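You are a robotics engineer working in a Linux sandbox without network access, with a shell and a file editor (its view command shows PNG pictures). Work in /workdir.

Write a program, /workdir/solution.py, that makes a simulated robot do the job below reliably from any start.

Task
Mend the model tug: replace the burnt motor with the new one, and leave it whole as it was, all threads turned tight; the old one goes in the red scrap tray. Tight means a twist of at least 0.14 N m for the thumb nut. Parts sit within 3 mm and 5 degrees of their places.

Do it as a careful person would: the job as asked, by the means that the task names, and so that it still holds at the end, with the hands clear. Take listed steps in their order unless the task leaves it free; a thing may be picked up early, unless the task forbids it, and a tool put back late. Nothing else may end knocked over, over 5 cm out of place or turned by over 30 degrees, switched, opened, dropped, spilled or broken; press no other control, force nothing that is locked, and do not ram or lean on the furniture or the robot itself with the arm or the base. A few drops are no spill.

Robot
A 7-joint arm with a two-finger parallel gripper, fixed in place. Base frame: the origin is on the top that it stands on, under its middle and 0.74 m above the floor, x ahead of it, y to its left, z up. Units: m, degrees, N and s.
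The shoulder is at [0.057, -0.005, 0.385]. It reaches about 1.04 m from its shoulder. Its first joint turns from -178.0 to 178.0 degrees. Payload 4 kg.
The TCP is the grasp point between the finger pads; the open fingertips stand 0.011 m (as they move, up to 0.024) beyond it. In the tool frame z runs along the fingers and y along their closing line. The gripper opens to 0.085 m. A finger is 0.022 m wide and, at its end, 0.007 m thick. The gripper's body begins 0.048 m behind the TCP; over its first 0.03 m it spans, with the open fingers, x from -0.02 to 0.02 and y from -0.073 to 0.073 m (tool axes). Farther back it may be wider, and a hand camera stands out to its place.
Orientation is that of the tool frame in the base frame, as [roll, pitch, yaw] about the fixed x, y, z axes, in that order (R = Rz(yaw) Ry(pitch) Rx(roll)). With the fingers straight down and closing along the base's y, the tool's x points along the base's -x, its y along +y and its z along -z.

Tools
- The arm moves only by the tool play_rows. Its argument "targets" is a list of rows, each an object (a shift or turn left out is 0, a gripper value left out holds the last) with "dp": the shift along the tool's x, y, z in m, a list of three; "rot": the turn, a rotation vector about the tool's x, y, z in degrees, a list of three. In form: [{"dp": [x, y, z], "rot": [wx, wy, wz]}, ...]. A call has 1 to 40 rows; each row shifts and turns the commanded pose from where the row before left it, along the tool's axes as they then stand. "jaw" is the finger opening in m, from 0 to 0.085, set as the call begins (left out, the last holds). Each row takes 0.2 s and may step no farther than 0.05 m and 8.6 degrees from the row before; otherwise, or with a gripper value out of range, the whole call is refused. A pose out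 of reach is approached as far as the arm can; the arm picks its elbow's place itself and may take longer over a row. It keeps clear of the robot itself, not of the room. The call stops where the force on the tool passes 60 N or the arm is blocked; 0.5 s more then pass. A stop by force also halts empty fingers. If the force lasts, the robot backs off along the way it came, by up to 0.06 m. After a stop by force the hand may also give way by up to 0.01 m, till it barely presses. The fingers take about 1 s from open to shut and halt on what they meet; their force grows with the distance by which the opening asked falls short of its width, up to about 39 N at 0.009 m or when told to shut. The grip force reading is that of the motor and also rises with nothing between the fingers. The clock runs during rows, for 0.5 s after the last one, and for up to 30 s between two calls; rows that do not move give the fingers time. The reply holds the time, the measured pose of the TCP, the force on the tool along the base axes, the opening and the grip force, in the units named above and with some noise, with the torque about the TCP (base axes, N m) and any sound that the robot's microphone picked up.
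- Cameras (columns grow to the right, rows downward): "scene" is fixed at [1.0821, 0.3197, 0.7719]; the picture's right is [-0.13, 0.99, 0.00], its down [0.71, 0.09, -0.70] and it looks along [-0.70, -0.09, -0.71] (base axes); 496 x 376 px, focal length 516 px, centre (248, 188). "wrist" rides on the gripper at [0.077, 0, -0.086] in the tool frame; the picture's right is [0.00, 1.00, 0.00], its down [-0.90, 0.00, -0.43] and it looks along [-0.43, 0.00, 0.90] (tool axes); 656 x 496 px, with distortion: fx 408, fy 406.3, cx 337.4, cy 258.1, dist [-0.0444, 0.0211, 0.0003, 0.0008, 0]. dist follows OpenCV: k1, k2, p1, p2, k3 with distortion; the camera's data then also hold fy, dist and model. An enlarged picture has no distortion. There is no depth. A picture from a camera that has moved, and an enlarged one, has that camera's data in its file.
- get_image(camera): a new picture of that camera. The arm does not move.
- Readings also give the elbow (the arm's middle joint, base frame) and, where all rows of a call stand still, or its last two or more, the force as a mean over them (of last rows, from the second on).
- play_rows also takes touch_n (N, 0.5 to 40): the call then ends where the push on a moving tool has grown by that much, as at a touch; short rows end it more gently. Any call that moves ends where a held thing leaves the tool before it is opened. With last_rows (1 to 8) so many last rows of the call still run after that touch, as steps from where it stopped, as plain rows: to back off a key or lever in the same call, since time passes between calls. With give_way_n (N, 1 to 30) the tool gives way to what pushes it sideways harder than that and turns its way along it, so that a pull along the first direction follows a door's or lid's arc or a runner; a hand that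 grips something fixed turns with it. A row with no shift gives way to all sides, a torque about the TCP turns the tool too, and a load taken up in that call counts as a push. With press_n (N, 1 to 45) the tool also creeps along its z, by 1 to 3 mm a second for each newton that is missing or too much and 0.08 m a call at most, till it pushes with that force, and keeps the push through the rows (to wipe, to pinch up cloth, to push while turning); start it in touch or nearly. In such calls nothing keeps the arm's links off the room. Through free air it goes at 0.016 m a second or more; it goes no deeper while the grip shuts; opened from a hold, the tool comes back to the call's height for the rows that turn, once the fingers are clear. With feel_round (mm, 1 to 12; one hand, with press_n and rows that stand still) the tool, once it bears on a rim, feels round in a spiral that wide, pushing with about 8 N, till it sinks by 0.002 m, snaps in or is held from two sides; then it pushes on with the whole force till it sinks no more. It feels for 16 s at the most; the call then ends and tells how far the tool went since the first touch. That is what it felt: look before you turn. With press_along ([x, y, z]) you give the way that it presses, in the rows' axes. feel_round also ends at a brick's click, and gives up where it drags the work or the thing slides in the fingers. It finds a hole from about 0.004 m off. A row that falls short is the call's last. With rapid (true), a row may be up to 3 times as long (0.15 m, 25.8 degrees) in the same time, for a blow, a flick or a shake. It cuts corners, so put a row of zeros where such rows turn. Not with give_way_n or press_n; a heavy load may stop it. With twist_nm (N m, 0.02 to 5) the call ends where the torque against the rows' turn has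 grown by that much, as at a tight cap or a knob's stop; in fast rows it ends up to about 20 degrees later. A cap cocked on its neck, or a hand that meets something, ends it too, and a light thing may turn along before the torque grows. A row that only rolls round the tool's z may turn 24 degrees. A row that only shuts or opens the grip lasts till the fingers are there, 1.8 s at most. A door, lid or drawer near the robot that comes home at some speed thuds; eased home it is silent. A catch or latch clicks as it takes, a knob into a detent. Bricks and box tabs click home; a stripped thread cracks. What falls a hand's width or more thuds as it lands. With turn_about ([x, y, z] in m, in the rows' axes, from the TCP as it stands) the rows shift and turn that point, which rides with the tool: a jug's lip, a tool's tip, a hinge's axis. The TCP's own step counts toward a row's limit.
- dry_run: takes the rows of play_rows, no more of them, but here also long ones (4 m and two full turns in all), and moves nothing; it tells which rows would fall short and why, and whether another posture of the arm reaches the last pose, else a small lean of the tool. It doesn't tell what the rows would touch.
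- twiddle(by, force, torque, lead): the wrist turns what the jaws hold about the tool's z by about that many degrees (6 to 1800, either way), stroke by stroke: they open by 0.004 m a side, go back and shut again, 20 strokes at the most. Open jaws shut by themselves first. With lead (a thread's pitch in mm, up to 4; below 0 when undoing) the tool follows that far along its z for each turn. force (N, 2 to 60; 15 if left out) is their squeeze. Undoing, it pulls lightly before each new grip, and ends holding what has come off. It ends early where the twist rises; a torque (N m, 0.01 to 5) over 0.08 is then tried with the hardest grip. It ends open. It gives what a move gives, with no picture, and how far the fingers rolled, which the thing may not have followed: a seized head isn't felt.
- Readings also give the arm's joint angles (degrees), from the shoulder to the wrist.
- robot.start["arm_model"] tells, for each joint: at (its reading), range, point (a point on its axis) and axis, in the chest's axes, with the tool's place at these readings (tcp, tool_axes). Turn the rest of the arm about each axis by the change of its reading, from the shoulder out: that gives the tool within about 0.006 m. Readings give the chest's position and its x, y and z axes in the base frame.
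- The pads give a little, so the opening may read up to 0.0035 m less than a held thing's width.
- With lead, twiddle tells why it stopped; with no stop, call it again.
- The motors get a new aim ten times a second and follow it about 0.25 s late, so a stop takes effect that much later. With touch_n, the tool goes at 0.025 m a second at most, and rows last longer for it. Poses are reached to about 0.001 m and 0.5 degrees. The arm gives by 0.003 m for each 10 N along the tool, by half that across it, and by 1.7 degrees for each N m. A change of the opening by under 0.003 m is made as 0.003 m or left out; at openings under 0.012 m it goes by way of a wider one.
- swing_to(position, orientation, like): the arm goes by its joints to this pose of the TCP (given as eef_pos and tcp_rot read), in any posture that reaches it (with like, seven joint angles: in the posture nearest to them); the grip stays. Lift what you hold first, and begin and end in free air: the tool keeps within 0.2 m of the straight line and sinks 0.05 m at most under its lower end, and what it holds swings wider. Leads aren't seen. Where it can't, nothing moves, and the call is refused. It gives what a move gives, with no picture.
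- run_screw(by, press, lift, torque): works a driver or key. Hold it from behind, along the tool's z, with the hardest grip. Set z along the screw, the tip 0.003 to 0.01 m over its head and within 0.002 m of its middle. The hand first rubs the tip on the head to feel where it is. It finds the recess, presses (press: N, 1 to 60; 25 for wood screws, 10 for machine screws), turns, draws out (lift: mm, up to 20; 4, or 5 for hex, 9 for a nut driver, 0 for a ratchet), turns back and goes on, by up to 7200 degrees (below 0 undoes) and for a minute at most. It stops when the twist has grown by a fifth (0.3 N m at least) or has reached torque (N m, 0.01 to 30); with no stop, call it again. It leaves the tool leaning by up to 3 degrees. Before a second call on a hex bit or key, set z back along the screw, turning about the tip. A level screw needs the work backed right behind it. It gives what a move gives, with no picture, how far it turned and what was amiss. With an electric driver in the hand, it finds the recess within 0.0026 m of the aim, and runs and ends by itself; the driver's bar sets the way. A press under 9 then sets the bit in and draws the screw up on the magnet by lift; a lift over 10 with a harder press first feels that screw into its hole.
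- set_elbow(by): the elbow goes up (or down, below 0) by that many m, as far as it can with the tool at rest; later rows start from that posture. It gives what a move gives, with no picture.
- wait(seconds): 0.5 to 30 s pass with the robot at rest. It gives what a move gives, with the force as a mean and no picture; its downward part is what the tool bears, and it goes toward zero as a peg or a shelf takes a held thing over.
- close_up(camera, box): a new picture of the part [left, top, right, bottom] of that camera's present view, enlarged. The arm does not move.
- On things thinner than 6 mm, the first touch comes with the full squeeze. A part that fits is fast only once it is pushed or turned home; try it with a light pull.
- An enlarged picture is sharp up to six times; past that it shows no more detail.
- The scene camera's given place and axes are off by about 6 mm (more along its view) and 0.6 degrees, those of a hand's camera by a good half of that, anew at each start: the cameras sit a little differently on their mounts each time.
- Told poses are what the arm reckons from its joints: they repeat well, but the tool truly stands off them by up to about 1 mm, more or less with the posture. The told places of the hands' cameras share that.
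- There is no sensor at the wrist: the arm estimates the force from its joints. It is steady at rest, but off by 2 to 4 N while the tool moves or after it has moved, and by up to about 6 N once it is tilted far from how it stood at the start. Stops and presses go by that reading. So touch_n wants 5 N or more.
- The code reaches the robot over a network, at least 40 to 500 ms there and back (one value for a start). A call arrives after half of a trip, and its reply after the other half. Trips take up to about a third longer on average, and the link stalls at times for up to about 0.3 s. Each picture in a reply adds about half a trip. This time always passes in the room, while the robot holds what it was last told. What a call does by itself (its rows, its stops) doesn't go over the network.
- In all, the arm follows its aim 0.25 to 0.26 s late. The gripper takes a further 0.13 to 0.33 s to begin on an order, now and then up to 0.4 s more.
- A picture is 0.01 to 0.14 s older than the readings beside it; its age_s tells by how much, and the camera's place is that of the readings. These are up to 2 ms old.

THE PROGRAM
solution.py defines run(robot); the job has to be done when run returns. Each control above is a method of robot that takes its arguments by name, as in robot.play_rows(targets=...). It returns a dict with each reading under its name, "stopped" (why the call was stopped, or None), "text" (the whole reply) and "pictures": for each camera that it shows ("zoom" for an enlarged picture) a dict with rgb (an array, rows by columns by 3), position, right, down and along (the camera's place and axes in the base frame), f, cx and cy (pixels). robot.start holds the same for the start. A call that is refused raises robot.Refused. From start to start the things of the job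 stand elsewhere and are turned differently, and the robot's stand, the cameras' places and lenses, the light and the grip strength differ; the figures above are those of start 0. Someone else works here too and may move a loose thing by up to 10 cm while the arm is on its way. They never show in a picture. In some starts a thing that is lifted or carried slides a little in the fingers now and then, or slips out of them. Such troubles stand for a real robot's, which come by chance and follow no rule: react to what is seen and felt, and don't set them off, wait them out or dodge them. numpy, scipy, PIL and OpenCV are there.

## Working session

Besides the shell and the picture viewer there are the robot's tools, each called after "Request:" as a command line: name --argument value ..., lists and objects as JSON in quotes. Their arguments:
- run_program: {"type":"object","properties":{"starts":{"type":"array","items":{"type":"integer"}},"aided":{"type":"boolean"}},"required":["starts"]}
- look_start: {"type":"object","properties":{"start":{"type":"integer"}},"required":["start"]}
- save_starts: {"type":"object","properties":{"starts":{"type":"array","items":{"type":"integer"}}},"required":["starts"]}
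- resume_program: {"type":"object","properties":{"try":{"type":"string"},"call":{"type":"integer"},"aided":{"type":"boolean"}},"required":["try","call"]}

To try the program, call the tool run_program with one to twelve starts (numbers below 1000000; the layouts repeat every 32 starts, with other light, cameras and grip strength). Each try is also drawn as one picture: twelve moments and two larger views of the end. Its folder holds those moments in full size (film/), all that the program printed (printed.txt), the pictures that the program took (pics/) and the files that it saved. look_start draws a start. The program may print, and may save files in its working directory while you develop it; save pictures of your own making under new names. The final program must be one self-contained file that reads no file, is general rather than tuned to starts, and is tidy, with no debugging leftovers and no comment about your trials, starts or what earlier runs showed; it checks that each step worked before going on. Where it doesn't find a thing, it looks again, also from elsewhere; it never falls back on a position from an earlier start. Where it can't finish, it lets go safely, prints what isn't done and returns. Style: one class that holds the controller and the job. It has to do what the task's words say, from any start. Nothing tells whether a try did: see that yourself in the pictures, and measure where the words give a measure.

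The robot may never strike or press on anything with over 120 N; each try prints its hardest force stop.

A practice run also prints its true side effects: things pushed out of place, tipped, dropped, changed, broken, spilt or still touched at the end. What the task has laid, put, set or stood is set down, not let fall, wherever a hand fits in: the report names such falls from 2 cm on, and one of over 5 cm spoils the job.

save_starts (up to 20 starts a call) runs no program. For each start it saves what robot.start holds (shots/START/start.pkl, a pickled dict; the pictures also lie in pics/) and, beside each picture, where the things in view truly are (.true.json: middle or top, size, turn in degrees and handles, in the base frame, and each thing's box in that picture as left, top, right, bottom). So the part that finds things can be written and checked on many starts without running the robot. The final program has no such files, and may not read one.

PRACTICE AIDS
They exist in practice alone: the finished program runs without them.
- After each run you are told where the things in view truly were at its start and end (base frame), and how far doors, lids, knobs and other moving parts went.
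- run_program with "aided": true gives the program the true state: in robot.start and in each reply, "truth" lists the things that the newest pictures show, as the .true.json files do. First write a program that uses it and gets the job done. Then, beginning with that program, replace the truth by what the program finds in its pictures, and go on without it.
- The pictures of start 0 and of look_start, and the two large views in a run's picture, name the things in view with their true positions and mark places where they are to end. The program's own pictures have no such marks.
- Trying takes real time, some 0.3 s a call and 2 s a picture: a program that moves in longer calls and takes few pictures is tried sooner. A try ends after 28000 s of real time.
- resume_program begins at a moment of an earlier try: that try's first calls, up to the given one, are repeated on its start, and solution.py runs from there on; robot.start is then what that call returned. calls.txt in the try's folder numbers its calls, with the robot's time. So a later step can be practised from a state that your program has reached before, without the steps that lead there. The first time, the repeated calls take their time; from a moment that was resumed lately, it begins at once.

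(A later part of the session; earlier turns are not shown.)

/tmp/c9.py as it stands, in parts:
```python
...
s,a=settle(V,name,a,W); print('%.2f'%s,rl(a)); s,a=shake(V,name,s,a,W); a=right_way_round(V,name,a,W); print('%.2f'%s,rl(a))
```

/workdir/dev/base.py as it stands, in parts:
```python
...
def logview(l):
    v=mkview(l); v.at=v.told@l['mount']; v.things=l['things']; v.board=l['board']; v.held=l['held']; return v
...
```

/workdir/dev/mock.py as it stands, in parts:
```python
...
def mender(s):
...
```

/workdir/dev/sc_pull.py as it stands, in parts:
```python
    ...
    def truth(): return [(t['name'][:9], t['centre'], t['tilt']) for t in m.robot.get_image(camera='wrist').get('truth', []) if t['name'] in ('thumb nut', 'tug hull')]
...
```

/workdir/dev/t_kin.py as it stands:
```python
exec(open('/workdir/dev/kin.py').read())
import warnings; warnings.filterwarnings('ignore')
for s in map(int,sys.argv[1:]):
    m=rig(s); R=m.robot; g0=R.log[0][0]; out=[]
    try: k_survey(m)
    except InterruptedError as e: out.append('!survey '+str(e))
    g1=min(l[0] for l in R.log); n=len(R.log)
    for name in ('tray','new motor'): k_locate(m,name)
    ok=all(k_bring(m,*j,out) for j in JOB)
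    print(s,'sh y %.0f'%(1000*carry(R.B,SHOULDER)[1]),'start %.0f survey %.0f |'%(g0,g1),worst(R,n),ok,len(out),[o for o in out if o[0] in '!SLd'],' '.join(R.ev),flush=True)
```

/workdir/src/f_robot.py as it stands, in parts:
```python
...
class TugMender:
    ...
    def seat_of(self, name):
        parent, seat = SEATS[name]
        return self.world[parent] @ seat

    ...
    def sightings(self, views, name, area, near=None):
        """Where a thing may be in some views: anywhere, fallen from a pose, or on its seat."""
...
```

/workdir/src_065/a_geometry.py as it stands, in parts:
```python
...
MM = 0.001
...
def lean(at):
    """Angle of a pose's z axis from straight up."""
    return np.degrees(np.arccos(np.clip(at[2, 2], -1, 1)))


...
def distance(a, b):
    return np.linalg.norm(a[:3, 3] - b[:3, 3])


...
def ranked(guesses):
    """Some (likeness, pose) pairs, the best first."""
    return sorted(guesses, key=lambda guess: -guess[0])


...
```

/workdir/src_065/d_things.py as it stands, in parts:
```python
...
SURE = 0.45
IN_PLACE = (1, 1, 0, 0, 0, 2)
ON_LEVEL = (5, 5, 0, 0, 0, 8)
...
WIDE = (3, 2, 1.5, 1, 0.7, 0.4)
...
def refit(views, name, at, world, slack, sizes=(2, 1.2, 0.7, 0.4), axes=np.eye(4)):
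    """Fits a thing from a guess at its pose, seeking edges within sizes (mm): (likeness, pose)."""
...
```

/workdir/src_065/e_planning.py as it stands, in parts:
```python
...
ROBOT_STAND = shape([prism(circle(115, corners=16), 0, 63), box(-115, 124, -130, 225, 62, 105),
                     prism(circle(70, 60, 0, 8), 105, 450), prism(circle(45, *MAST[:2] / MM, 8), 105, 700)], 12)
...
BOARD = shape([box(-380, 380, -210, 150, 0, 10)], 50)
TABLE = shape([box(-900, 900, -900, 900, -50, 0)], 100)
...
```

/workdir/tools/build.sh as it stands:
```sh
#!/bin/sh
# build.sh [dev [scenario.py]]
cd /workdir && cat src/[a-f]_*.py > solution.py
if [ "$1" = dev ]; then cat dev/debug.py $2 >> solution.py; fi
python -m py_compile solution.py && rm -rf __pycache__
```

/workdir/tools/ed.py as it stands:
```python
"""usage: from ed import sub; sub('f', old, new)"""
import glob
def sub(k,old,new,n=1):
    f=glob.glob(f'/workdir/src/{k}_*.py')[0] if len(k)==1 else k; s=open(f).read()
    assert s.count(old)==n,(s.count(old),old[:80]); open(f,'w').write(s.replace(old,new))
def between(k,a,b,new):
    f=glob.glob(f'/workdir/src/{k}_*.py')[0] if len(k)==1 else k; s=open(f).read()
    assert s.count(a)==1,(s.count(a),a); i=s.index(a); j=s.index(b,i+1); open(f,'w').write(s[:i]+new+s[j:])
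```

View /workdir/view/a.png

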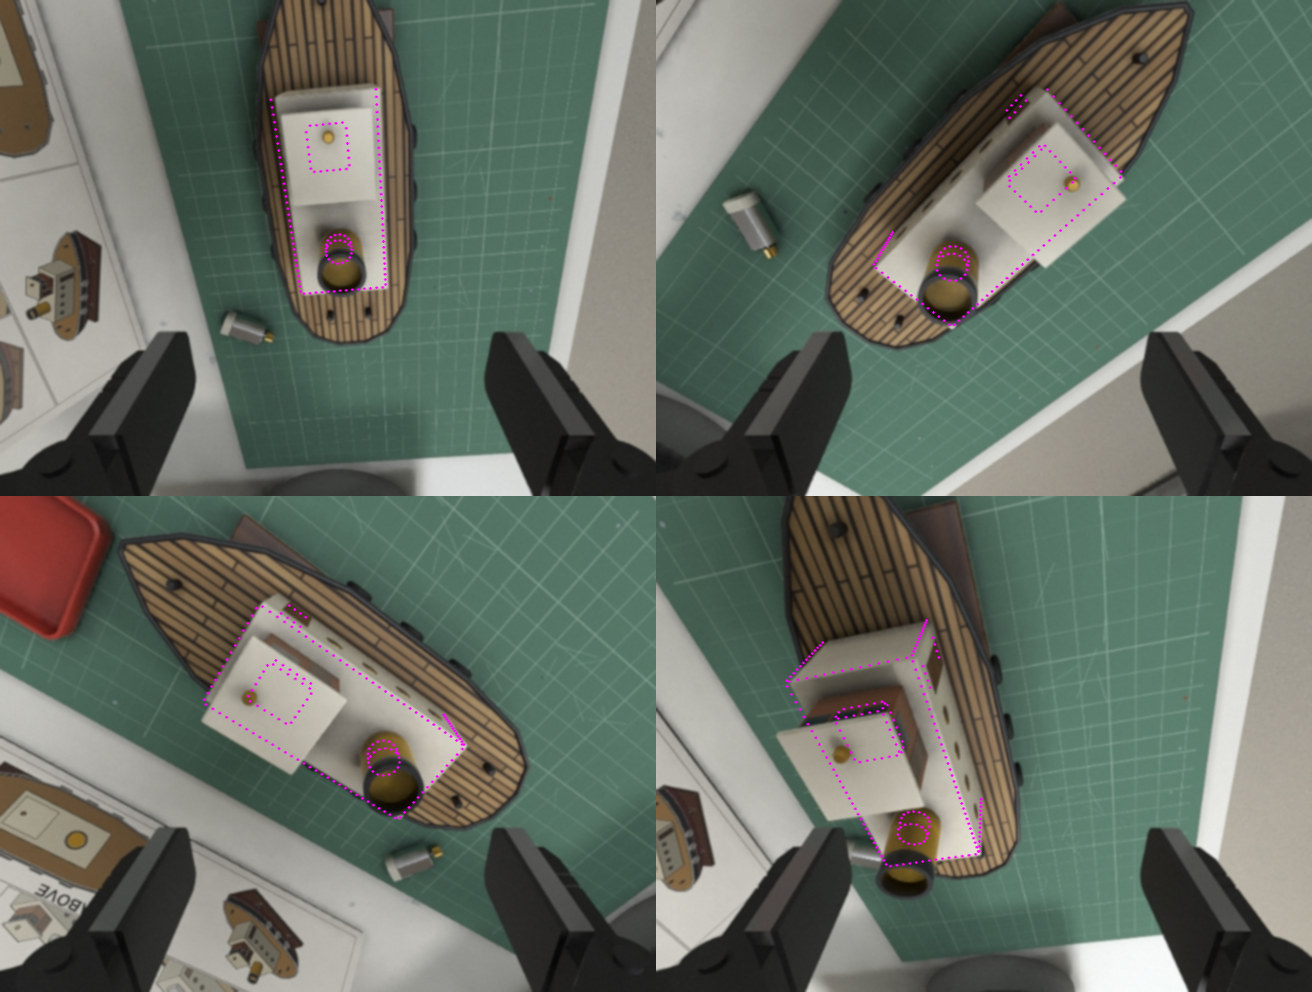

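```bash
cd /workdir && PYTHONPATH=tools python - <<'EOF'
from ed import sub, between
sub('d', """def boss_right(views, name, at, world):
""", """def with_riders(views, name, at, group, world):
    \"\"\"Fits a thing under what stood on it, of which some has to show as well: (likeness, pose).\"\"\"
    def company():
        return world | {other: at @ place for other, place in group.items()}

    score, at = refit(views, name, at, company(), ON_LEVEL, WIDE)
    shown = max(refit(views, other, at @ group[other], company(), IN_PLACE)[0] for other in group if other != name)
    return min(score, shown), at


def boss_right(views, name, at, world):
""")
sub('f', """            found.append(refit(views, name, self.seat_of(name), self.world, IN_PLACE))
        return found
""", """            found.append(refit(views, name, self.seat_of(name), self.world, IN_PLACE))
        _, group = self.missing.get(name, (None, {}))
        return found + [with_riders(views, name, at, group, self.world)
                        for _, at in found if len(group) > 1 and lean(at) < 20]
""")
sub('f', """                if score > SURE + 0.05 and distance(at, last) > 2 * MM:
""", """                if score > SURE + 0.2 and distance(at, last) > 2 * MM:
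""")
EOF
cat > /tmp/t6.py <<'EOF'
import sys,re; A=sys.argv[1:]; sys.argv=sys.argv[:1]
exec(open('/workdir/dev/kin.py').read())
import warnings; warnings.filterwarnings('ignore')
def rl(v,at):
    d=inverse(v.board)@at; return '(%.0f %.0f %.0f|%.0f %.0f %.0f)'%(*d[:3,3]*1000,*Rotation.from_matrix(d[:3,:3]).as_euler('xyz',degrees=True))
for run,name,limit in [a.split(':') for a in A]:
    L=geo.log(run); T=open(f'/workdir/runs/{run}/detail.txt').read()
    sets=[[int(x[1:]) for x in k.split()] for k in re.findall(r'seek \[([#\d ]+)\] '+name,T)][:int(limit)]
    for ks in sets:
        if ks!=sorted(ks): continue
        vs=[logview(L[k]) for k in ks]; v=vs[0]; m=mender(3); m.board=v.board; m.world=dict(v.things); m.fixtures=[(ROBOT_STAND,np.eye(4)),(BOARD,m.board),(TABLE,m.board)]
        prev=next(l['things'] for l in L[:ks[0]][::-1] if name in l['things'])
        group={o:inverse(prev[name])@a for o,a in prev.items() if o not in m.world}; m.missing[name]=(prev[name],group)
        tr=v.truth.get(name); t=time.process_time()
        found=m.sightings(vs,name,(BOARD,m.board),prev[name])
        print(run,ks,'true',rl(v,tr) if tr is not None else None,[ '%.2f %s'%(s,rl(v,a)) for s,a in ranked(found)[:3]],'%.0fs'%(time.process_time()-t),flush=True)
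EOF
export OMP_NUM_THREADS=1 OPENBLAS_NUM_THREADS=1
(python /tmp/t6.py 066_start22:deckhouse:12 > /tmp/o1.txt 2>&1 &) ; python /tmp/t6.py 066_start2:deckhouse:4 066_start11:deckhouse:4 066_start27:deckhouse:4 066_start30:deckhouse:4 066_start17:hull:3; sleep 20; cat /tmp/o1.txt
```

```text
066_start2 [13] true (-1 -0 97|0 0 -0) ['0.93 (0 0 98|0 0 0)', '0.71 (0 0 98|0 0 0)', '0.65 (25 2 135|171 -0 180)'] 17s
066_start2 [14, 15] true (-1 -0 97|0 0 -0) ['0.44 (-1 3 98|-0 0 -4)', '0.42 (-176 175 39|90 -0 180)', '0.37 (7 4 104|90 0 -0)'] 34s
066_start11 [13] true (0 1 98|0 0 0) ['0.72 (-0 0 101|0 -0 0)', '0.63 (-0 0 101|0 -0 -0)', '0.57 (24 -1 124|90 0 -1)'] 22s
066_start11 [14, 15] true (0 1 98|0 0 0) ['0.79 (-0 0 98|0 0 -0)', '0.51 (-0 0 98|0 0 -0)', '0.37 (14 6 124|90 0 -0)'] 37s
066_start27 [133] true (1 -141 36|0 0 -14) ['0.65 (0 -141 36|-0 0 167)', '0.64 (4 -141 45|-0 -9 -12)', '0.59 (4 -141 45|-0 -9 -12)'] 17s
066_start27 [134, 135] true (1 -141 36|0 0 -14) ['0.75 (0 -141 36|-0 0 -13)', '0.59 (0 -141 36|-0 0 -13)', '0.23 (126 -245 45|-180 -0 90)'] 25s
066_start30 [111] true (-1 -140 36|0 0 -16) ['0.89 (-3 -140 36|0 -0 -16)', '0.71 (-3 -140 36|0 -0 -16)', '0.68 (-3 -140 36|-0 0 163)'] 18s
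066_start30 [112, 113] true (-1 -140 36|0 0 -16) ['0.80 (-1 -141 36|0 0 -16)', '0.58 (-1 -141 36|0 0 -16)', '0.50 (4 -142 36|-0 -0 164)'] 23s
066_start17 [27] true (-0 1 0|0 0 0) ['0.47 (0 -0 0|-0 0 -180)', '0.43 (0 5 -0|0 -0 3)', '0.38 (70 -4 -0|-0 0 -180)'] 7s
066_start17 [28] true (-0 1 0|0 0 0) ['0.36 (7 -0 0|-0 0 -180)', '0.34 (-14 1 -0|0 0 -177)', '0.34 (-22 -1 0|0 0 -4)'] 8s
066_start17 [29] true (-0 1 0|0 0 0) ['0.61 (0 -0 0|-0 0 -0)', '0.61 (0 -0 0|-0 0 -0)', '0.41 (-32 -0 -0|-0 0 180)'] 5s
066_start22 [13] true (-1 0 97|0 0 0) ['0.81 (0 -0 101|-0 0 0)', '0.64 (0 -0 101|0 0 0)', '0.60 (3 1 110|-180 -0 0)'] 19s
066_start22 [14, 15] true (-1 0 97|0 0 0) ['0.41 (-1 -1 113|-22 -0 -0)', '0.41 (-6 12 132|-90 0 -180)', '0.37 (17 6 124|90 -0 -0)'] 38s
066_start22 [16] true (-1 0 97|0 0 0) ['0.60 (1 -0 101|0 0 -0)', '0.60 (1 -0 101|0 0 -0)', '0.38 (-327 175 39|90 -0 -180)'] 30s
066_start22 [17] true (-1 0 97|0 0 0) ['0.62 (1 0 101|0 -0 -0)', '0.57 (1 0 101|-0 -0 -0)', '0.49 (13 -13 132|90 0 -180)'] 30s
066_start22 [18, 19] true (-1 0 97|0 0 0) ['0.70 (0 0 101|0 -0 -0)', '0.48 (1 -1 101|0 -0 -1)', '0.41 (-0 3 124|-90 0 -180)'] 21s
066_start22 [20] true (-1 0 97|0 0 0) ['0.66 (0 -1 101|0 -0 -0)', '0.56 (0 -1 101|0 -0 -0)', '0.41 (-42 180 39|90 -0 178)'] 37s
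066_start22 [21, 22] true (-1 0 97|0 0 0) ['0.19 (-0 204 39|-90 0 -0)', '0.18 (5 208 44|180 0 -180)', '0.16 (-8 206 44|180 -0 2)'] 11s
066_start22 [23] true (-1 0 97|0 0 0) ['0.71 (1 1 101|-0 0 -0)', '0.53 (1 1 101|-0 0 -0)', '0.40 (-65 5 101|-0 0 -3)'] 24s
066_start22 [24] true (-1 0 97|0 0 0) ['0.72 (1 -0 98|0 0 0)', '0.46 (1 -0 98|0 0 0)', '0.00 (56 22 98|-0 -0 90)'] 24s
```

```bash
cd /workdir && PYTHONPATH=tools python - <<'EOF'
from ed import sub, between
sub('f', """        return all(distance(at, self.seat_of(name)) > 0.004 for at in self.world.values())
""", """        \"\"\"Tells that no other thing of its kind sits in a thing's seat.\"\"\"
        kind = name.split()[-1]
        return all(distance(at, self.seat_of(name)) > 0.004 for other, at in self.world.items() if other.endswith(kind))
""")
EOF
export OMP_NUM_THREADS=1 OPENBLAS_NUM_THREADS=1
(python /tmp/t6.py 066_start22:deckhouse:4 > /tmp/o1.txt 2>&1 &) ; python /tmp/t6.py 066_start2:deckhouse:4 066_start11:deckhouse:4 ; sleep 5; cat /tmp/o1.txt; awk 'length>120' src/*.py; grep -n "cpu[0-9]\{3\}\|locate.*cpu[4-9][0-9]" runs/066_*/detail.txt runs/065_*/detail.txt | cut -c1-150
```

```text
066_start2 [13] true (-1 -0 97|0 0 -0) ['0.93 (0 0 97|0 -0 0)', '0.93 (0 0 98|0 0 0)', '0.71 (0 0 98|0 0 0)'] 19s
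066_start2 [14, 15] true (-1 -0 97|0 0 -0) ['0.82 (-0 0 98|0 0 -0)', '0.56 (-0 0 98|0 0 -0)', '0.44 (-1 3 98|-0 0 -4)'] 34s
066_start11 [13] true (0 1 98|0 0 0) ['0.86 (-1 0 97|0 -0 -0)', '0.72 (-0 0 101|0 -0 0)', '0.63 (-0 0 101|0 -0 -0)'] 21s
066_start11 [14, 15] true (0 1 98|0 0 0) ['0.79 (-0 0 98|0 0 -0)', '0.78 (-0 0 98|0 -0 -0)', '0.51 (-0 0 98|0 0 -0)'] 36s
066_start22 [13] true (-1 0 97|0 0 0) ['0.90 (-1 -0 97|0 -0 -0)', '0.81 (0 -0 101|-0 0 0)', '0.64 (0 -0 101|0 0 0)'] 20s
066_start22 [14, 15] true (-1 0 97|0 0 0) ['0.82 (0 0 98|0 -0 -0)', '0.41 (-0 1 97|-0 -0 1)', '0.41 (-1 -1 113|-22 -0 -0)'] 36s
066_start22 [16] true (-1 0 97|0 0 0) ['0.79 (0 1 98|0 -0 -0)', '0.60 (1 -0 101|0 0 -0)', '0.60 (1 -0 101|0 0 -0)'] 30s
runs/066_start11/detail.txt:48: 203.1 locate deckhouse -> None  cpu72
runs/066_start17/detail.txt:114: 371.3 locate hull -> None  cpu43
runs/066_start17/detail.txt:172: 508.3 locate hull -> None  cpu40
runs/066_start17/detail.txt:285: 778.1 bring fore nut aside -> None  cpu261
runs/066_start2/detail.txt:48: 196.6 locate deckhouse -> None  cpu64
runs/066_start2/detail.txt:175: 645.2 locate clamp -> None  cpu52
runs/066_start2/detail.txt:201: 727.7 locate clamp -> None  cpu40
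runs/066_start2/detail.txt:274: 985.6 bring clamp aside -> None  cpu152
runs/066_start22/detail.txt:144:1089.3 locate deckhouse -> None  cpu794
runs/066_start22/detail.txt:162:1152.6 bring deckhouse aside -> None  cpu797
runs/066_start27/detail.txt:216: 758.2 locate clamp -> None  cpu176
runs/066_start27/detail.txt:267: 949.2 bring clamp aside -> None  cpu246
runs/066_start27/detail.txt:500:1620.0 locate deckhouse -> None  cpu42
runs/066_start30/detail.txt:403:1226.6 locate deckhouse -> None  cpu44
runs/066_start31/detail.txt:269: 941.0 bring new motor seat -> None  cpu118
runs/065_start3/detail.txt:423:1123.7 locate clamp -> None  cpu354
runs/065_start9/detail.txt:158: 574.8 locate fore nut -> None  cpu58
runs/065_start9/detail.txt:224: 797.8 bring fore nut aside -> None  cpu120
```

```bash
cd /workdir && sed -n '296,342p' runs/066_start22/detail.txt | cut -c1-200; echo; awk '/DROP clamp/{f=1} f' runs/066_start27/detail.txt | grep -v "travel\|track" | cut -c1-230 | head -32
```

```text
1603.9 track #97 new motor (-0.0 -2.4 85.0|0.0 0.0 0.6)  -> [0.6113 (-1.2 -2.5 84.6|-0.5 8.4 0.7)]  
1603.9 put new motor hull (-511.1 39.7 85.0|0.0 0.0 0.4) -> None  cpu2
1603.9 plan new motor seat -> [grip w24 c14 hull (-511.1 39.7 85.0|0.0 0.0 0.4)]  
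1608.2 travel (6.3 -2.3 141.1|179.4 32.0 0.5) 0.04 -> None j3 -4 j5 6 j6 86 j7 1 pred 4 
1608.2 track #98 hull (-0.0 -2.4 0.0|0.0 0.0 0.6)  -> [0.6737 (0.2 -2.2 0.0|0.0 0.0 0.6)]  
1608.2 track #98 new motor (-1.0 -2.4 84.6|-0.5 8.4 0.7)  -> [0.5726 (-4.3 -2.3 84.6|-0.5 8.4 0.8)]  
1614.7 lower (3.1 -2.0 106.1|179.4 32.0 0.5) [10 10] -> 0.0005317 [-1.8, 2.0, 1.8] 
1619.4 track #99 new motor (-4.3 -2.3 84.6|-0.5 8.4 0.8)  -> [0.6746 (0.6 -2.2 87.6|0.3 5.9 0.7)]  
1619.4 take_up new motor -> None  
1622.1 lift [0. 0. 0.] 0.003 14 -> False  
1622.1 pick new motor grip w24 c14 -> None  
1625.2 travel (0.5 -2.0 129.3|179.2 26.2 0.4) -> None j3 -4 j5 6 j6 75 j7 1 pred 4 
1625.2 lower (0.5 -2.0 129.3|179.2 26.2 0.4) [8 8] -> -0.0001357 [-2.7, 1.8, 0.8] 
1625.2 track #100 hull (0.2 -2.2 0.0|0.0 0.0 0.6)  -> [0.6798 (0.3 -2.3 0.0|0.0 0.0 0.6)]  
1625.2 track_held #100 new motor (0.5 -2.5 109.9|0.1 0.2 0.7)  -> [0.6793 (0.8 -2.5 110.2|0.3 0.3 0.6)]  
1630.7 lower (0.3 -2.0 119.0|179.0 26.1 0.4) [8 8] -> -0.0002849 [-2.0, 0.8, 1.0] 
1630.7 track #101 hull (0.3 -2.3 0.0|0.0 0.0 0.6)  -> [0.6752 (0.2 -2.2 0.0|0.0 0.0 0.6)]  
1630.7 track_held #101 new motor (0.7 -2.6 99.7|-0.0 -0.1 0.6)  -> [0.6992 (1.3 -2.6 99.5|0.0 -0.3 0.8)]  
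1638.4 lower (-0.4 -2.0 104.2|178.8 26.3 0.2) [8 20] 0.004 -> 0.001965 [-2.0, 2.0, 12.4] 
1638.4 put new motor hull (-511.1 39.7 85.0|0.0 0.0 0.4) !! InterruptedError('the new motor stops 2 mm short of its place')
1638.4 plan new motor seat -> [grip w24 c0 None (0.0 110.0 19.9|0.0 0.0 0.0)]  
1642.7 travel (-0.6 110.3 64.1|178.8 26.3 -0.4) -> None j3 -5 j5 2 j6 70 j7 -9 pred -7 
1642.7 lower (-0.6 110.3 64.1|178.8 26.3 -0.4) [8 8] -> 0.0004649 [-2.4, 1.9, 2.6] 
1642.7 track_held #102 new motor (-0.3 109.6 45.4|0.1 0.2 -0.0)  -> [0.8013 (-0.7 109.3 45.3|0.1 -1.0 0.1)]  
1647.5 lower (0.2 110.7 39.2|178.8 27.5 -0.5) [7 7] 0.004 -> 0.0004459 [-2.9, 0.5, 2.4] 
1649.9 track #103 new motor (0.0 110.0 19.9|0.0 0.0 -0.0)  -> [0.7324 (-1.4 110.2 19.9|0.0 -0.0 0.3)]  
1649.9 put new motor None (0.0 110.0 19.9|0.0 0.0 0.0) -> None  
1649.9 plan new motor seat -> [grip w24 c0 hull (-511.1 39.7 85.0|0.0 0.0 0.4)]  
1652.8 travel (-1.4 110.2 74.1|-180.0 0.0 0.3) 0.04 -> None j3 -3 j5 5 j6 27 j7 -13 pred -9 
1652.8 track #104 new motor (-1.4 110.2 19.9|0.0 -0.0 0.3)  -> [0.791 (-1.1 110.4 19.9|0.0 -0.0 -0.2)]  
1658.8 lower (-1.1 110.4 39.1|-180.0 0.0 -0.2) [10 10] -> -0.0004538 [-2.3, 0.0, 0.7] 
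1663.7 track #105 new motor (-1.1 110.4 19.9|0.0 -0.0 -0.2)  -> [0.7611 (-1.2 110.2 19.9|0.0 0.0 -0.8)]  
1663.7 take_up new motor -> None  
1666.3 lift [0. 0. 0.] 0.003 14 -> False  
1666.3 pick new motor grip w24 c0 -> None  
1670.6 travel (0.1 -1.7 129.6|-180.0 0.3 1.0) -> None j3 -5 j5 6 j6 34 j7 1 pred 6 
1670.6 lower (0.1 -1.7 129.6|-180.0 0.3 1.0) [8 8] -> 0.0001 [-3.0, 0.0, -0.7] 
1670.6 track #106 hull (0.2 -2.2 0.0|0.0 0.0 0.6)  -> [0.7796 (0.2 -2.3 0.0|0.0 0.0 0.6)]  
1670.6 track_held #106 new motor (-0.3 -2.5 110.1|0.0 -0.1 0.2)  -> [0.6444 (0.1 -2.1 111.1|0.1 -1.5 0.2)]  
1676.2 lower (0.1 -2.1 118.6|180.0 1.7 1.1) [8 8] -> -0.0008128 [-1.9, -1.1, -0.2] 
1676.2 track #107 hull (0.2 -2.3 0.0|0.0 0.0 0.6)  -> [0.7401 (0.0 -2.3 0.0|0.0 0.0 0.5)]  
1676.2 track_held #107 new motor (0.2 -2.5 99.2|0.0 0.0 0.7)  -> [0.6617 (0.2 -2.6 99.2|0.0 0.0 0.7)]  
1682.9 lower (-0.1 -2.0 103.6|180.0 1.7 1.0) [8 20] 0.004 -> 0.001387 [-3.0, -0.8, 11.0] 
1686.1 track #108 hull (0.0 -2.3 0.0|0.0 0.0 0.5)  -> [0.7373 (0.1 -2.3 0.0|0.0 0.0 0.5)]  
1686.1 track #108 new motor (0.1 -2.3 85.0|0.0 0.0 0.5)  -> [0.6905 (0.2 -1.8 85.0|0.0 0.0 0.5)]  
1686.1 put new motor hull (-511.1 39.7 85.0|0.0 0.0 0.4) -> None  cpu2
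1686.1 bring new motor seat -> None  cpu9

 541.9 DROP clamp (-0.6 1.2 134.5|-0.0 -0.0 0.2)
 549.9 put clamp None (-180.0 110.0 14.1|0.0 0.0 -0.0) !! InterruptedError('the clamp slipped out of the fingers')
 553.3 seek [#47] clamp  [. (-0.0 0.0 0.0|0.0 0.0 -0.0)] -> [[0.4464 (40.2 53.9 97.0|90.0 0.0 -1.9)] [0.4222 (40.6 51.6 97.0|90.0 -0.0 -179.5)] [0.4043 (6.2 51.4 97.0|90.0 0.0 0.2)]]  cpu5
 567.6 seek [#48 #49] clamp  [. (40.2 53.9 97.0|90.0 0.0 -1.9)] -> [[0.397 (52.3 71.2 50.0|87.1 90.0 0.0)] [0.3957 (52.3 71.3 50.0|-92.7 90.0 0.0)] [0.3431 (27.6 73.9 73.9|-0.2 0.1 0.2)]]  cpu6
 567.6 seek [#49 #48] clamp  [. (40.2 53.9 97.0|90.0 0.0 -1.9)] -> [[0.3369 (27.0 54.3 79.1|-0.0 -0.0 0.3)] [0.3093 (23.1 81.2 32.0|90.0 0.0 1.7)] [0.2939 (23.1 81.1 32.0|90.0 -0.0 -178.5)]]  cpu14
 594.4 seek [#50] clamp  [. (-0.0 0.0 0.0|0.0 0.0 -0.0)] -> [[0.3362 (21.0 71.4 75.2|-0.0 -2.6 0.6)] [0.235 (18.5 79.7 75.0|0.8 -1.6 16.3)] [0.2015 (25.3 70.3 32.0|90.0 0.0 -174.3)]]  cpu3
 606.5 seek [#51 #52] clamp  [. (0.1 69.1 100.7|-23.0 -10.9 2.1)] -> [[0.3014 (31.5 63.2 32.0|90.0 0.0 2.4)] [0.2906 (31.4 63.1 32.0|90.0 -0.0 -177.5)] [0.2421 (50.6 105.3 60.0|-90.2 90.0 0.0)]]  cpu4
 606.5 seek [#52 #51] clamp  [. (0.1 69.1 100.7|-23.0 -10.9 2.1)] -> [[0.3218 (17.1 55.8 78.7|-6.3 -2.2 1.3)] [0.2846 (17.2 55.8 78.7|173.7 -2.2 1.3)] [0.2745 (32.8 71.3 60.0|-83.9 90.0 0.0)]]  cpu12
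 629.3 seek [#53] clamp  [. (-0.0 0.0 0.0|0.0 0.0 -0.0)] -> [[0.4584 (21.8 85.8 32.0|90.0 -0.0 179.3)] [0.1764 (28.2 87.2 32.0|90.0 0.0 10.8)] [0.1676 (-16.4 87.5 18.0|0.0 -0.0 29.5)]]  cpu8
 649.7 seek [#54 #55] clamp  [. (-13.6 58.9 79.2|-63.5 15.9 9.5)] -> [[0.2933 (29.1 63.7 32.0|90.0 -0.0 0.7)] [0.2707 (22.6 77.9 65.5|-0.6 0.0 0.1)] [0.257 (29.2 63.3 32.0|90.0 -0.0 -178.8)]]  cpu9
 649.7 seek [#55 #54] clamp  [. (-13.6 58.9 79.2|-63.5 15.9 9.5)] -> [[0.296 (18.3 54.5 75.3|-8.3 -0.6 0.5)] [0.2563 (18.2 54.5 75.2|171.7 -0.5 0.5)] [0.2473 (-0.5 75.7 60.0|91.5 90.0 0.0)]]  cpu16
 681.5 seek [#56] clamp  [. (-0.0 0.0 0.0|0.0 0.0 -0.0)] -> [[0.3994 (50.8 60.5 32.0|90.0 0.0 0.8)] [0.3918 (34.9 60.3 32.0|90.0 0.0 -174.7)] [0.3828 (50.9 60.2 32.0|90.0 0.0 -178.4)]]  cpu7
 693.3 seek [#57] clamp  [. (-0.0 0.0 0.0|0.0 0.0 -0.0)] -> [[0.4486 (-5.4 64.7 82.6|90.0 0.0 0.9)] [0.4188 (-5.4 64.8 82.6|90.0 -0.0 -179.1)] [0.4188 (-9.9 59.0 94.0|90.0 0.0 0.8)]]  cpu9
 711.8 seek [#58 #59] clamp  [. (-9.9 59.0 94.0|90.0 0.0 0.8)] -> [[0.3197 (43.7 78.4 60.0|90.2 90.0 0.0)] [0.2945 (30.7 63.2 32.0|90.0 0.0 -179.0)] [0.292 (30.6 63.1 32.0|90.0 -0.0 1.2)]]  cpu6
 711.8 seek [#59 #58] clamp  [. (-9.9 59.0 94.0|90.0 0.0 0.8)] -> [[0.3086 (16.8 54.5 76.1|-0.0 -0.0 0.5)] [0.2984 (25.6 82.4 32.0|90.0 -0.0 1.7)] [0.2891 (25.8 82.4 32.0|90.0 0.0 -178.4)]]  cpu13
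 737.6 seek [#60] clamp  [. (-0.0 0.0 0.0|0.0 0.0 -0.0)] -> [[0.4375 (54.8 43.8 76.0|-0.0 0.0 0.4)] [0.3979 (54.7 43.9 76.0|180.0 -0.0 0.3)] [0.3528 (20.8 78.9 32.8|83.0 -0.7 180.0)]]  cpu10
 758.2 seek [#61 #62] clamp  [. (54.8 43.8 76.0|-0.0 0.0 0.4)] -> [[0.3096 (25.6 60.2 32.0|90.0 -0.0 -178.2)] [0.294 (25.6 61.0 32.0|90.0 0.0 0.7)] [0.2788 (35.9 62.0 32.0|90.0 -0.0 3.6)]]  cpu10
 758.2 seek [#62 #61] clamp  [. (54.8 43.8 76.0|-0.0 0.0 0.4)] -> [[0.3756 (50.0 49.7 79.1|-0.0 -0.0 0.2)] [0.3486 (29.3 49.6 79.0|-0.0 -0.0 0.3)] [0.3012 (21.3 48.6 76.1|-180.0 -0.0 0.2)]]  cpu15
 758.2 locate clamp -> None  cpu176
 758.2 plan clamp aside -> None  
 758.2 plan_drag clamp -> [None None]  
 758.2 drag clamp -> False  
 758.2 bring deckhouse apart -> None  
 796.3 seek [#63] clamp  [. (-0.0 0.0 0.0|0.0 0.0 -0.0)] -> [[0.5301 (13.0 93.0 32.0|90.0 0.0 -172.8)] [0.4181 (22.7 86.4 60.0|-97.0 90.0 0.0)] [0.3521 (-4.3 88.7 64.0|61.1 90.0 0.0)]]  cpu3
 808.3 seek [#64 #65] clamp  [. (24.5 72.3 22.5|6.4 9.0 5.5)] -> [[0.5751 (31.7 73.1 21.1|6.1 9.4 5.5)] [0.5385 (30.7 73.0 21.4|-173.9 8.8 5.6)] [0.3187 (1.2 85.0 64.0|80.7 90.0 0.0)]]  cpu5
 808.3 seek [#65 #64] clamp  [. (24.5 72.3 22.5|6.4 9.0 5.5)] -> [[0.2928 (28.1 85.3 32.0|90.0 0.0 8.7)] [0.2928 (47.0 89.3 60.0|-93.1 90.0 0.0)] [0.2769 (46.6 88.6 60.0|73.1 90.0 0.0)]]  cpu5
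 808.3 locate clamp -> None  cpu18
 808.3 plan clamp aside -> None  
 808.3 plan_drag clamp -> [(0.0 88.9 58.5|180.0 0.0 -0.7) [-0.   0.1  0. ]]  
 834.4 lower (0.0 88.9 58.5|180.0 0.0 -0.7) [8 8] 0.004 -> 0.00261 [-0.9, 1.3, 0.8] 
 840.7 drag clamp -> True  
 847.2 seek [#66] clamp  [. (-0.0 0.0 0.0|0.0 0.0 -0.0)] -> [[0.6543 (47.7 77.5 14.1|0.0 0.0 15.2)] [0.5983 (47.5 79.6 18.9|177.1 5.0 13.2)] [0.5067 (62.5 99.8 60.0|74.6 90.0 0.0)]]  cpu5
```

```bash
cd /workdir && tools/build.sh && grep -c "DEV ONLY" solution.py; awk 'length>120' solution.py; python -m pyflakes solution.py 2>&1 | head; cp solution.py cand_067.py; cp -r src src_067; export OMP_NUM_THREADS=1 OPENBLAS_NUM_THREADS=1; python dev/t_kin.py 0 3 9 14 2>&1 | cut -c1-200
```

```text
0
python3.13: No module named pyflakes
0 sh y 100 start 355 survey 242 | shelf 109 leaf 128 wall 223 elbow 394 [fore nut>aside] swivel -97..90 True 10 [] e e e e
3 sh y 33 start 309 survey 201 | shelf 136 leaf 120 wall 245 elbow 395 [aft nut>aside] swivel -97..94 True 10 [] e e
9 sh y 83 start 24 survey 24 | shelf 127 leaf 143 wall 235 elbow 437 swivel -87..87 True 10 [] e e e e e
14 sh y 100 start 209 survey 138 | shelf 111 leaf 158 wall 224 elbow 459 swivel -74..84 True 10 [] e e e
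```

Request:
run_program --starts '[1036,1037,1038,1039,1040,1041,1042,1043,1044,1045,1046,1047]'

```text
start 1036: the program ran to its end; ended at 951 s after 616 calls; force stops 0; side effects: none; picture: runs/067_start1036/film.png
truly, at the start (base frame, m): new motor middle [0.273, -0.194, 0.02], turned -11.0 degrees; tug deckhouse middle [0.51, -0.143, 0.102], turned 0.0 degrees; tug wheelhouse middle [0.544, -0.143, 0.143], turned 0.0 degrees; yellow funnel middle [0.48, -0.143, 0.143], turned 0.0 degrees; tug tray top [0.745, -0.093, 0.014], turned 0.0 degrees; tug hull middle [0.51, -0.143, 0.062], turned 0.0 degrees; tug repair board middle [0.51, -0.173, 0.005], turned 0.0 degrees
truly, at the end (base frame, m): tug deckhouse middle [0.51, -0.146, 0.102], turned 1.0 degrees; tug wheelhouse middle [0.543, -0.145, 0.143], turned 1.0 degrees; yellow funnel middle [0.479, -0.146, 0.143], turned 1.0 degrees; burnt motor middle [0.741, -0.094, 0.024], turned 0.0 degrees; tug tray top [0.745, -0.093, 0.014], turned 0.0 degrees; tug hull middle [0.51, -0.146, 0.062], turned 1.0 degrees; tug repair board middle [0.51, -0.173, 0.005], turned 0.0 degrees; leaflet middle [0.473, 0.128, 0.133], turned 1.0 degrees; red scrap tray middle [0.745, -0.093, 0.021], turned 0.0 degrees
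Trying again: the aft nut slipped out of the fingers.
The tug is mended.

start 1037: the program ran to its end; ended at 1081 s after 583 calls; force stops 0; side effects: none; picture: runs/067_start1037/film.png
truly, at the start (base frame, m): new motor middle [0.388, 0.059, 0.02], turned 62.0 degrees; tug deckhouse middle [0.462, 0.26, 0.102], turned 45.0 degrees; tug wheelhouse middle [0.486, 0.284, 0.143], turned 45.0 degrees; yellow funnel middle [0.44, 0.238, 0.143], turned 45.0 degrees; tug tray top [0.592, 0.461, 0.014], turned 45.0 degrees; leaflet middle [0.264, 0.503, 0.133], turned 31.0 degrees; tug hull middle [0.462, 0.26, 0.062], turned 45.0 degrees
truly, at the end (base frame, m): tug deckhouse middle [0.462, 0.26, 0.102], turned 45.0 degrees; tug wheelhouse middle [0.486, 0.285, 0.143], turned 44.0 degrees; yellow funnel middle [0.441, 0.239, 0.143], turned 45.0 degrees; burnt motor middle [0.59, 0.461, 0.024], turned 46.0 degrees; tug tray top [0.592, 0.463, 0.014], turned 46.0 degrees; tug hull middle [0.462, 0.26, 0.062], turned 45.0 degrees; tug repair board middle [0.483, 0.239, 0.005], turned 45.0 degrees; red scrap tray middle [0.592, 0.463, 0.021], turned 46.0 degrees; leaflet middle [0.264, 0.503, 0.133], turned 31.0 degrees
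The tug is mended.

start 1038: the program ran to its end; ended at 980 s after 604 calls; force stops 0; side effects: none; picture: runs/067_start1038/film.png
truly, at the start (base frame, m): new motor middle [0.49, 0.142, 0.02], turned -128.0 degrees; tug deckhouse middle [0.462, 0.26, 0.102], turned 45.0 degrees; tug wheelhouse middle [0.486, 0.284, 0.143], turned 45.0 degrees; yellow funnel middle [0.44, 0.238, 0.143], turned 45.0 degrees; tug tray top [0.592, 0.461, 0.014], turned 45.0 degrees; tug hull middle [0.462, 0.26, 0.062], turned 45.0 degrees; tug repair board middle [0.483, 0.238, 0.005], turned 45.0 degrees
truly, at the end (base frame, m): tug deckhouse middle [0.463, 0.26, 0.102], turned 45.0 degrees; tug wheelhouse middle [0.487, 0.284, 0.143], turned 45.0 degrees; yellow funnel middle [0.441, 0.239, 0.143], turned 45.0 degrees; burnt motor middle [0.589, 0.458, 0.024], turned 45.0 degrees; tug tray top [0.593, 0.462, 0.014], turned 45.0 degrees; tug hull middle [0.462, 0.26, 0.062], turned 45.0 degrees; tug repair board middle [0.483, 0.239, 0.005], turned 45.0 degrees; leaflet middle [0.272, 0.489, 0.133], turned 42.0 degrees; red scrap tray middle [0.593, 0.462, 0.021], turned 45.0 degrees
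Trying again: the arm did not get there.
The tug is mended.

start 1039: the program ran to its end; ended at 990 s after 581 calls; force stops 0; side effects: none; picture: runs/067_start1039/film.png
truly, at the start (base frame, m): new motor middle [0.362, 0.069, 0.02], turned 14.0 degrees; tug deckhouse middle [0.51, -0.043, 0.102], turned 0.0 degrees; tug wheelhouse middle [0.544, -0.043, 0.143], turned 0.0 degrees; yellow funnel middle [0.48, -0.043, 0.143], turned 0.0 degrees; tug tray top [0.745, 0.007, 0.014], turned 0.0 degrees; tug hull middle [0.51, -0.043, 0.062], turned 0.0 degrees; tug repair board middle [0.51, -0.073, 0.005], turned 0.0 degrees; red scrap tray middle [0.745, 0.007, 0.021], turned 0.0 degrees
truly, at the end (base frame, m): tug deckhouse middle [0.51, -0.044, 0.102], turned 0.0 degrees; tug wheelhouse middle [0.544, -0.044, 0.143], turned 0.0 degrees; yellow funnel middle [0.48, -0.044, 0.143], turned 0.0 degrees; burnt motor middle [0.741, 0.007, 0.024], turned 0.0 degrees; tug tray top [0.745, 0.007, 0.014], turned 0.0 degrees; tug hull middle [0.51, -0.044, 0.062], turned 0.0 degrees; tug repair board middle [0.51, -0.073, 0.005], turned 0.0 degrees; red scrap tray middle [0.745, 0.007, 0.021], turned 0.0 degrees; leaflet middle [0.634, 0.287, 0.133], turned -10.0 degrees
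The tug is mended.

start 1040: the program ran to its end; ended at 1340 s after 839 calls; force stops 0; side effects: none; picture: runs/067_start1040/film.png
truly, at the start (base frame, m): new motor middle [0.305, -0.164, 0.02], turned -92.0 degrees; tug deckhouse middle [0.51, -0.143, 0.102], turned 0.0 degrees; tug wheelhouse middle [0.544, -0.143, 0.143], turned 0.0 degrees; yellow funnel middle [0.48, -0.143, 0.143], turned 0.0 degrees; tug tray top [0.745, -0.093, 0.014], turned 0.0 degrees; tug hull middle [0.51, -0.143, 0.062], turned 0.0 degrees; tug repair board middle [0.51, -0.173, 0.005], turned 0.0 degrees
truly, at the end (base frame, m): tug deckhouse middle [0.51, -0.142, 0.102], turned 1.0 degrees; tug wheelhouse middle [0.544, -0.141, 0.143], turned 1.0 degrees; yellow funnel middle [0.48, -0.142, 0.143], turned 1.0 degrees; burnt motor middle [0.74, -0.094, 0.024], turned 0.0 degrees; tug tray top [0.745, -0.093, 0.014], turned 0.0 degrees; tug hull middle [0.51, -0.141, 0.062], turned 1.0 degrees; tug repair board middle [0.51, -0.173, 0.005], turned 0.0 degrees; red scrap tray middle [0.745, -0.093, 0.021], turned 0.0 degrees; leaflet middle [0.525, 0.171, 0.133], turned 18.0 degrees
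Trying again: the fore nut is not on its stud.
Trying again: the fore nut is not on its stud.
Trying again: the fore nut does not come up.
Trying again: the fore nut is not on its stud.
Trying again: the fore nut is not on its stud.
Trying again: the fore nut does not come up.
Trying again: the fore nut is not on its stud.
Trying again: the fore nut slipped out of the fingers.
Trying again: the aft nut has moved.
Trying again: the clamp slipped out of the fingers.
Trying again: the clamp is not where it was.
Trying again: the deckhouse stops 8 mm short of its place.
The tug is mended.

start 1041: the program ran to its end; ended at 987 s after 591 calls; force stops 0; side effects: none; picture: runs/067_start1041/film.png
truly, at the start (base frame, m): new motor middle [0.357, 0.298, 0.02], turned -115.0 degrees; tug deckhouse middle [0.462, 0.26, 0.102], turned 45.0 degrees; tug wheelhouse middle [0.486, 0.284, 0.143], turned 45.0 degrees; yellow funnel middle [0.441, 0.238, 0.143], turned 45.0 degrees; tug tray top [0.593, 0.461, 0.014], turned 45.0 degrees; leaflet middle [0.324, 0.509, 0.133], turned 41.0 degrees
truly, at the end (base frame, m): tug deckhouse middle [0.463, 0.26, 0.102], turned 45.0 degrees; tug wheelhouse middle [0.487, 0.284, 0.143], turned 45.0 degrees; yellow funnel middle [0.441, 0.239, 0.143], turned 45.0 degrees; burnt motor middle [0.59, 0.459, 0.024], turned 45.0 degrees; tug tray top [0.593, 0.462, 0.014], turned 45.0 degrees; tug hull middle [0.462, 0.26, 0.062], turned 45.0 degrees; tug repair board middle [0.483, 0.239, 0.005], turned 45.0 degrees; leaflet middle [0.324, 0.509, 0.133], turned 41.0 degrees; red scrap tray middle [0.593, 0.462, 0.021], turned 45.0 degrees
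The tug is mended.

start 1042: the program ran to its end; ended at 1106 s after 569 calls; force stops 0; side effects: none; picture: runs/067_start1042/film.png
truly, at the start (base frame, m): new motor middle [0.041, 0.302, 0.02], turned -103.0 degrees; tug deckhouse middle [0.093, 0.51, 0.102], turned 90.0 degrees; tug wheelhouse middle [0.093, 0.544, 0.143], turned 90.0 degrees; yellow funnel middle [0.093, 0.48, 0.143], turned 90.0 degrees; tug tray top [0.043, 0.745, 0.014], turned 90.0 degrees; leaflet middle [-0.22, 0.536, 0.133], turned 102.0 degrees; tug hull middle [0.093, 0.51, 0.062], turned 90.0 degrees; tug repair board middle [0.123, 0.51, 0.005], turned 90.0 degrees
truly, at the end (base frame, m): tug deckhouse middle [0.095, 0.511, 0.102], turned 90.0 degrees; tug wheelhouse middle [0.095, 0.545, 0.143], turned 90.0 degrees; yellow funnel middle [0.095, 0.481, 0.143], turned 90.0 degrees; burnt motor middle [0.044, 0.741, 0.024], turned 90.0 degrees; tug tray top [0.044, 0.746, 0.014], turned 90.0 degrees; tug hull middle [0.095, 0.511, 0.062], turned 90.0 degrees; tug repair board middle [0.123, 0.511, 0.005], turned 90.0 degrees; red scrap tray middle [0.044, 0.746, 0.021], turned 90.0 degrees; leaflet middle [-0.22, 0.536, 0.133], turned 102.0 degrees
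The tug is mended.

start 1043: the program ran to its end; ended at 929 s after 573 calls; force stops 0; side effects: none; picture: runs/067_start1043/film.png
truly, at the start (base frame, m): new motor middle [0.051, 0.317, 0.02], turned -31.0 degrees; tug deckhouse middle [0.143, 0.51, 0.102], turned 90.0 degrees; tug wheelhouse middle [0.143, 0.544, 0.143], turned 90.0 degrees; yellow funnel middle [0.143, 0.48, 0.143], turned 90.0 degrees; tug tray top [0.093, 0.745, 0.014], turned 90.0 degrees; leaflet middle [-0.138, 0.48, 0.133], turned 91.0 degrees; tug hull middle [0.143, 0.51, 0.062], turned 90.0 degrees; tug repair board middle [0.173, 0.51, 0.005], turned 90.0 degrees
truly, at the end (base frame, m): tug deckhouse middle [0.144, 0.511, 0.102], turned 90.0 degrees; tug wheelhouse middle [0.144, 0.545, 0.143], turned 90.0 degrees; yellow funnel middle [0.144, 0.481, 0.143], turned 90.0 degrees; burnt motor middle [0.093, 0.741, 0.024], turned 90.0 degrees; tug tray top [0.093, 0.746, 0.014], turned 90.0 degrees; tug hull middle [0.143, 0.511, 0.062], turned 90.0 degrees; tug repair board middle [0.173, 0.511, 0.005], turned 90.0 degrees; leaflet middle [-0.138, 0.48, 0.133], turned 91.0 degrees; red scrap tray middle [0.093, 0.746, 0.021], turned 90.0 degrees
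The tug is mended.

start 1044: the program ran to its end; ended at 917 s after 567 calls; force stops 0; side effects: none; picture: runs/067_start1044/film.png
truly, at the start (base frame, m): new motor middle [0.002, 0.331, 0.02], turned -162.0 degrees; tug deckhouse middle [0.093, 0.51, 0.102], turned 90.0 degrees; tug wheelhouse middle [0.093, 0.544, 0.143], turned 90.0 degrees; yellow funnel middle [0.093, 0.48, 0.143], turned 90.0 degrees; tug tray top [0.043, 0.745, 0.014], turned 90.0 degrees; leaflet middle [-0.211, 0.585, 0.133], turned 84.0 degrees
truly, at the end (base frame, m): tug deckhouse middle [0.093, 0.511, 0.102], turned 90.0 degrees; tug wheelhouse middle [0.092, 0.544, 0.143], turned 90.0 degrees; yellow funnel middle [0.092, 0.48, 0.143], turned 90.0 degrees; burnt motor middle [0.043, 0.741, 0.024], turned 90.0 degrees; tug tray top [0.043, 0.745, 0.014], turned 90.0 degrees; tug hull middle [0.093, 0.51, 0.062], turned 90.0 degrees; tug repair board middle [0.123, 0.51, 0.005], turned 90.0 degrees; red scrap tray middle [0.043, 0.745, 0.021], turned 90.0 degrees; leaflet middle [-0.211, 0.585, 0.133], turned 84.0 degrees
The tug is mended.

start 1045: the program ran to its end; ended at 893 s after 569 calls; force stops 0; side effects: none; picture: runs/067_start1045/film.png
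truly, at the start (base frame, m): new motor middle [0.238, 0.162, 0.02], turned 109.0 degrees; tug deckhouse middle [0.426, 0.295, 0.102], turned 45.0 degrees; tug wheelhouse middle [0.45, 0.319, 0.143], turned 45.0 degrees; yellow funnel middle [0.405, 0.274, 0.143], turned 45.0 degrees; tug tray top [0.557, 0.496, 0.014], turned 45.0 degrees; leaflet middle [0.268, 0.527, 0.133], turned 49.0 degrees; tug hull middle [0.426, 0.295, 0.062], turned 45.0 degrees; tug repair board middle [0.448, 0.274, 0.005], turned 45.0 degrees
truly, at the end (base frame, m): tug deckhouse middle [0.428, 0.296, 0.102], turned 46.0 degrees; tug wheelhouse middle [0.451, 0.32, 0.143], turned 45.0 degrees; yellow funnel middle [0.407, 0.274, 0.143], turned 46.0 degrees; burnt motor middle [0.554, 0.494, 0.024], turned 45.0 degrees; tug tray top [0.557, 0.497, 0.014], turned 45.0 degrees; tug hull middle [0.428, 0.295, 0.062], turned 45.0 degrees; tug repair board middle [0.448, 0.274, 0.005], turned 45.0 degrees; leaflet middle [0.268, 0.527, 0.133], turned 49.0 degrees; red scrap tray middle [0.557, 0.497, 0.021], turned 45.0 degrees
The tug is mended.

start 1046: the program ran to its end; ended at 939 s after 605 calls; force stops 0; side effects: none; picture: runs/067_start1046/film.png
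truly, at the start (base frame, m): new motor middle [0.35, 0.061, 0.02], turned 61.0 degrees; tug deckhouse middle [0.51, -0.043, 0.102], turned 0.0 degrees; tug wheelhouse middle [0.544, -0.043, 0.143], turned 0.0 degrees; yellow funnel middle [0.48, -0.043, 0.143], turned 0.0 degrees; tug tray top [0.745, 0.007, 0.014], turned 0.0 degrees; leaflet middle [0.532, 0.271, 0.133], turned -2.0 degrees
truly, at the end (base frame, m): tug deckhouse middle [0.509, -0.043, 0.102], turned 0.0 degrees; tug wheelhouse middle [0.543, -0.043, 0.143], turned 0.0 degrees; yellow funnel middle [0.478, -0.044, 0.143], turned 0.0 degrees; burnt motor middle [0.741, 0.007, 0.024], turned 0.0 degrees; tug tray top [0.745, 0.007, 0.014], turned 0.0 degrees; tug hull middle [0.509, -0.043, 0.062], turned 0.0 degrees; tug repair board middle [0.51, -0.073, 0.005], turned 0.0 degrees; red scrap tray middle [0.745, 0.007, 0.021], turned 0.0 degrees; leaflet middle [0.532, 0.271, 0.133], turned -2.0 degrees
Trying again: the clamp slipped out of the fingers.
Trying again: the aft nut has moved.
The tug is mended.

start 1047: the program ran to its end; ended at 966 s after 577 calls; force stops 0; side effects: none; picture: runs/067_start1047/film.png
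truly, at the start (base frame, m): new motor middle [0.341, 0.283, 0.02], turned 104.0 degrees; tug deckhouse middle [0.462, 0.26, 0.102], turned 45.0 degrees; tug wheelhouse middle [0.486, 0.284, 0.143], turned 45.0 degrees; yellow funnel middle [0.44, 0.238, 0.143], turned 45.0 degrees; tug tray top [0.592, 0.461, 0.014], turned 45.0 degrees; leaflet middle [0.248, 0.466, 0.133], turned 35.0 degrees; tug hull middle [0.462, 0.26, 0.062], turned 45.0 degrees; tug repair board middle [0.483, 0.238, 0.005], turned 45.0 degrees
truly, at the end (base frame, m): tug deckhouse middle [0.463, 0.26, 0.102], turned 45.0 degrees; tug wheelhouse middle [0.487, 0.284, 0.143], turned 45.0 degrees; yellow funnel middle [0.442, 0.239, 0.143], turned 45.0 degrees; burnt motor middle [0.589, 0.458, 0.024], turned 45.0 degrees; tug tray top [0.593, 0.462, 0.014], turned 45.0 degrees; tug hull middle [0.463, 0.26, 0.062], turned 45.0 degrees; tug repair board middle [0.483, 0.239, 0.005], turned 45.0 degrees; leaflet middle [0.248, 0.466, 0.133], turned 35.0 degrees; red scrap tray middle [0.593, 0.462, 0.021], turned 45.0 degrees
The tug is mended.
```

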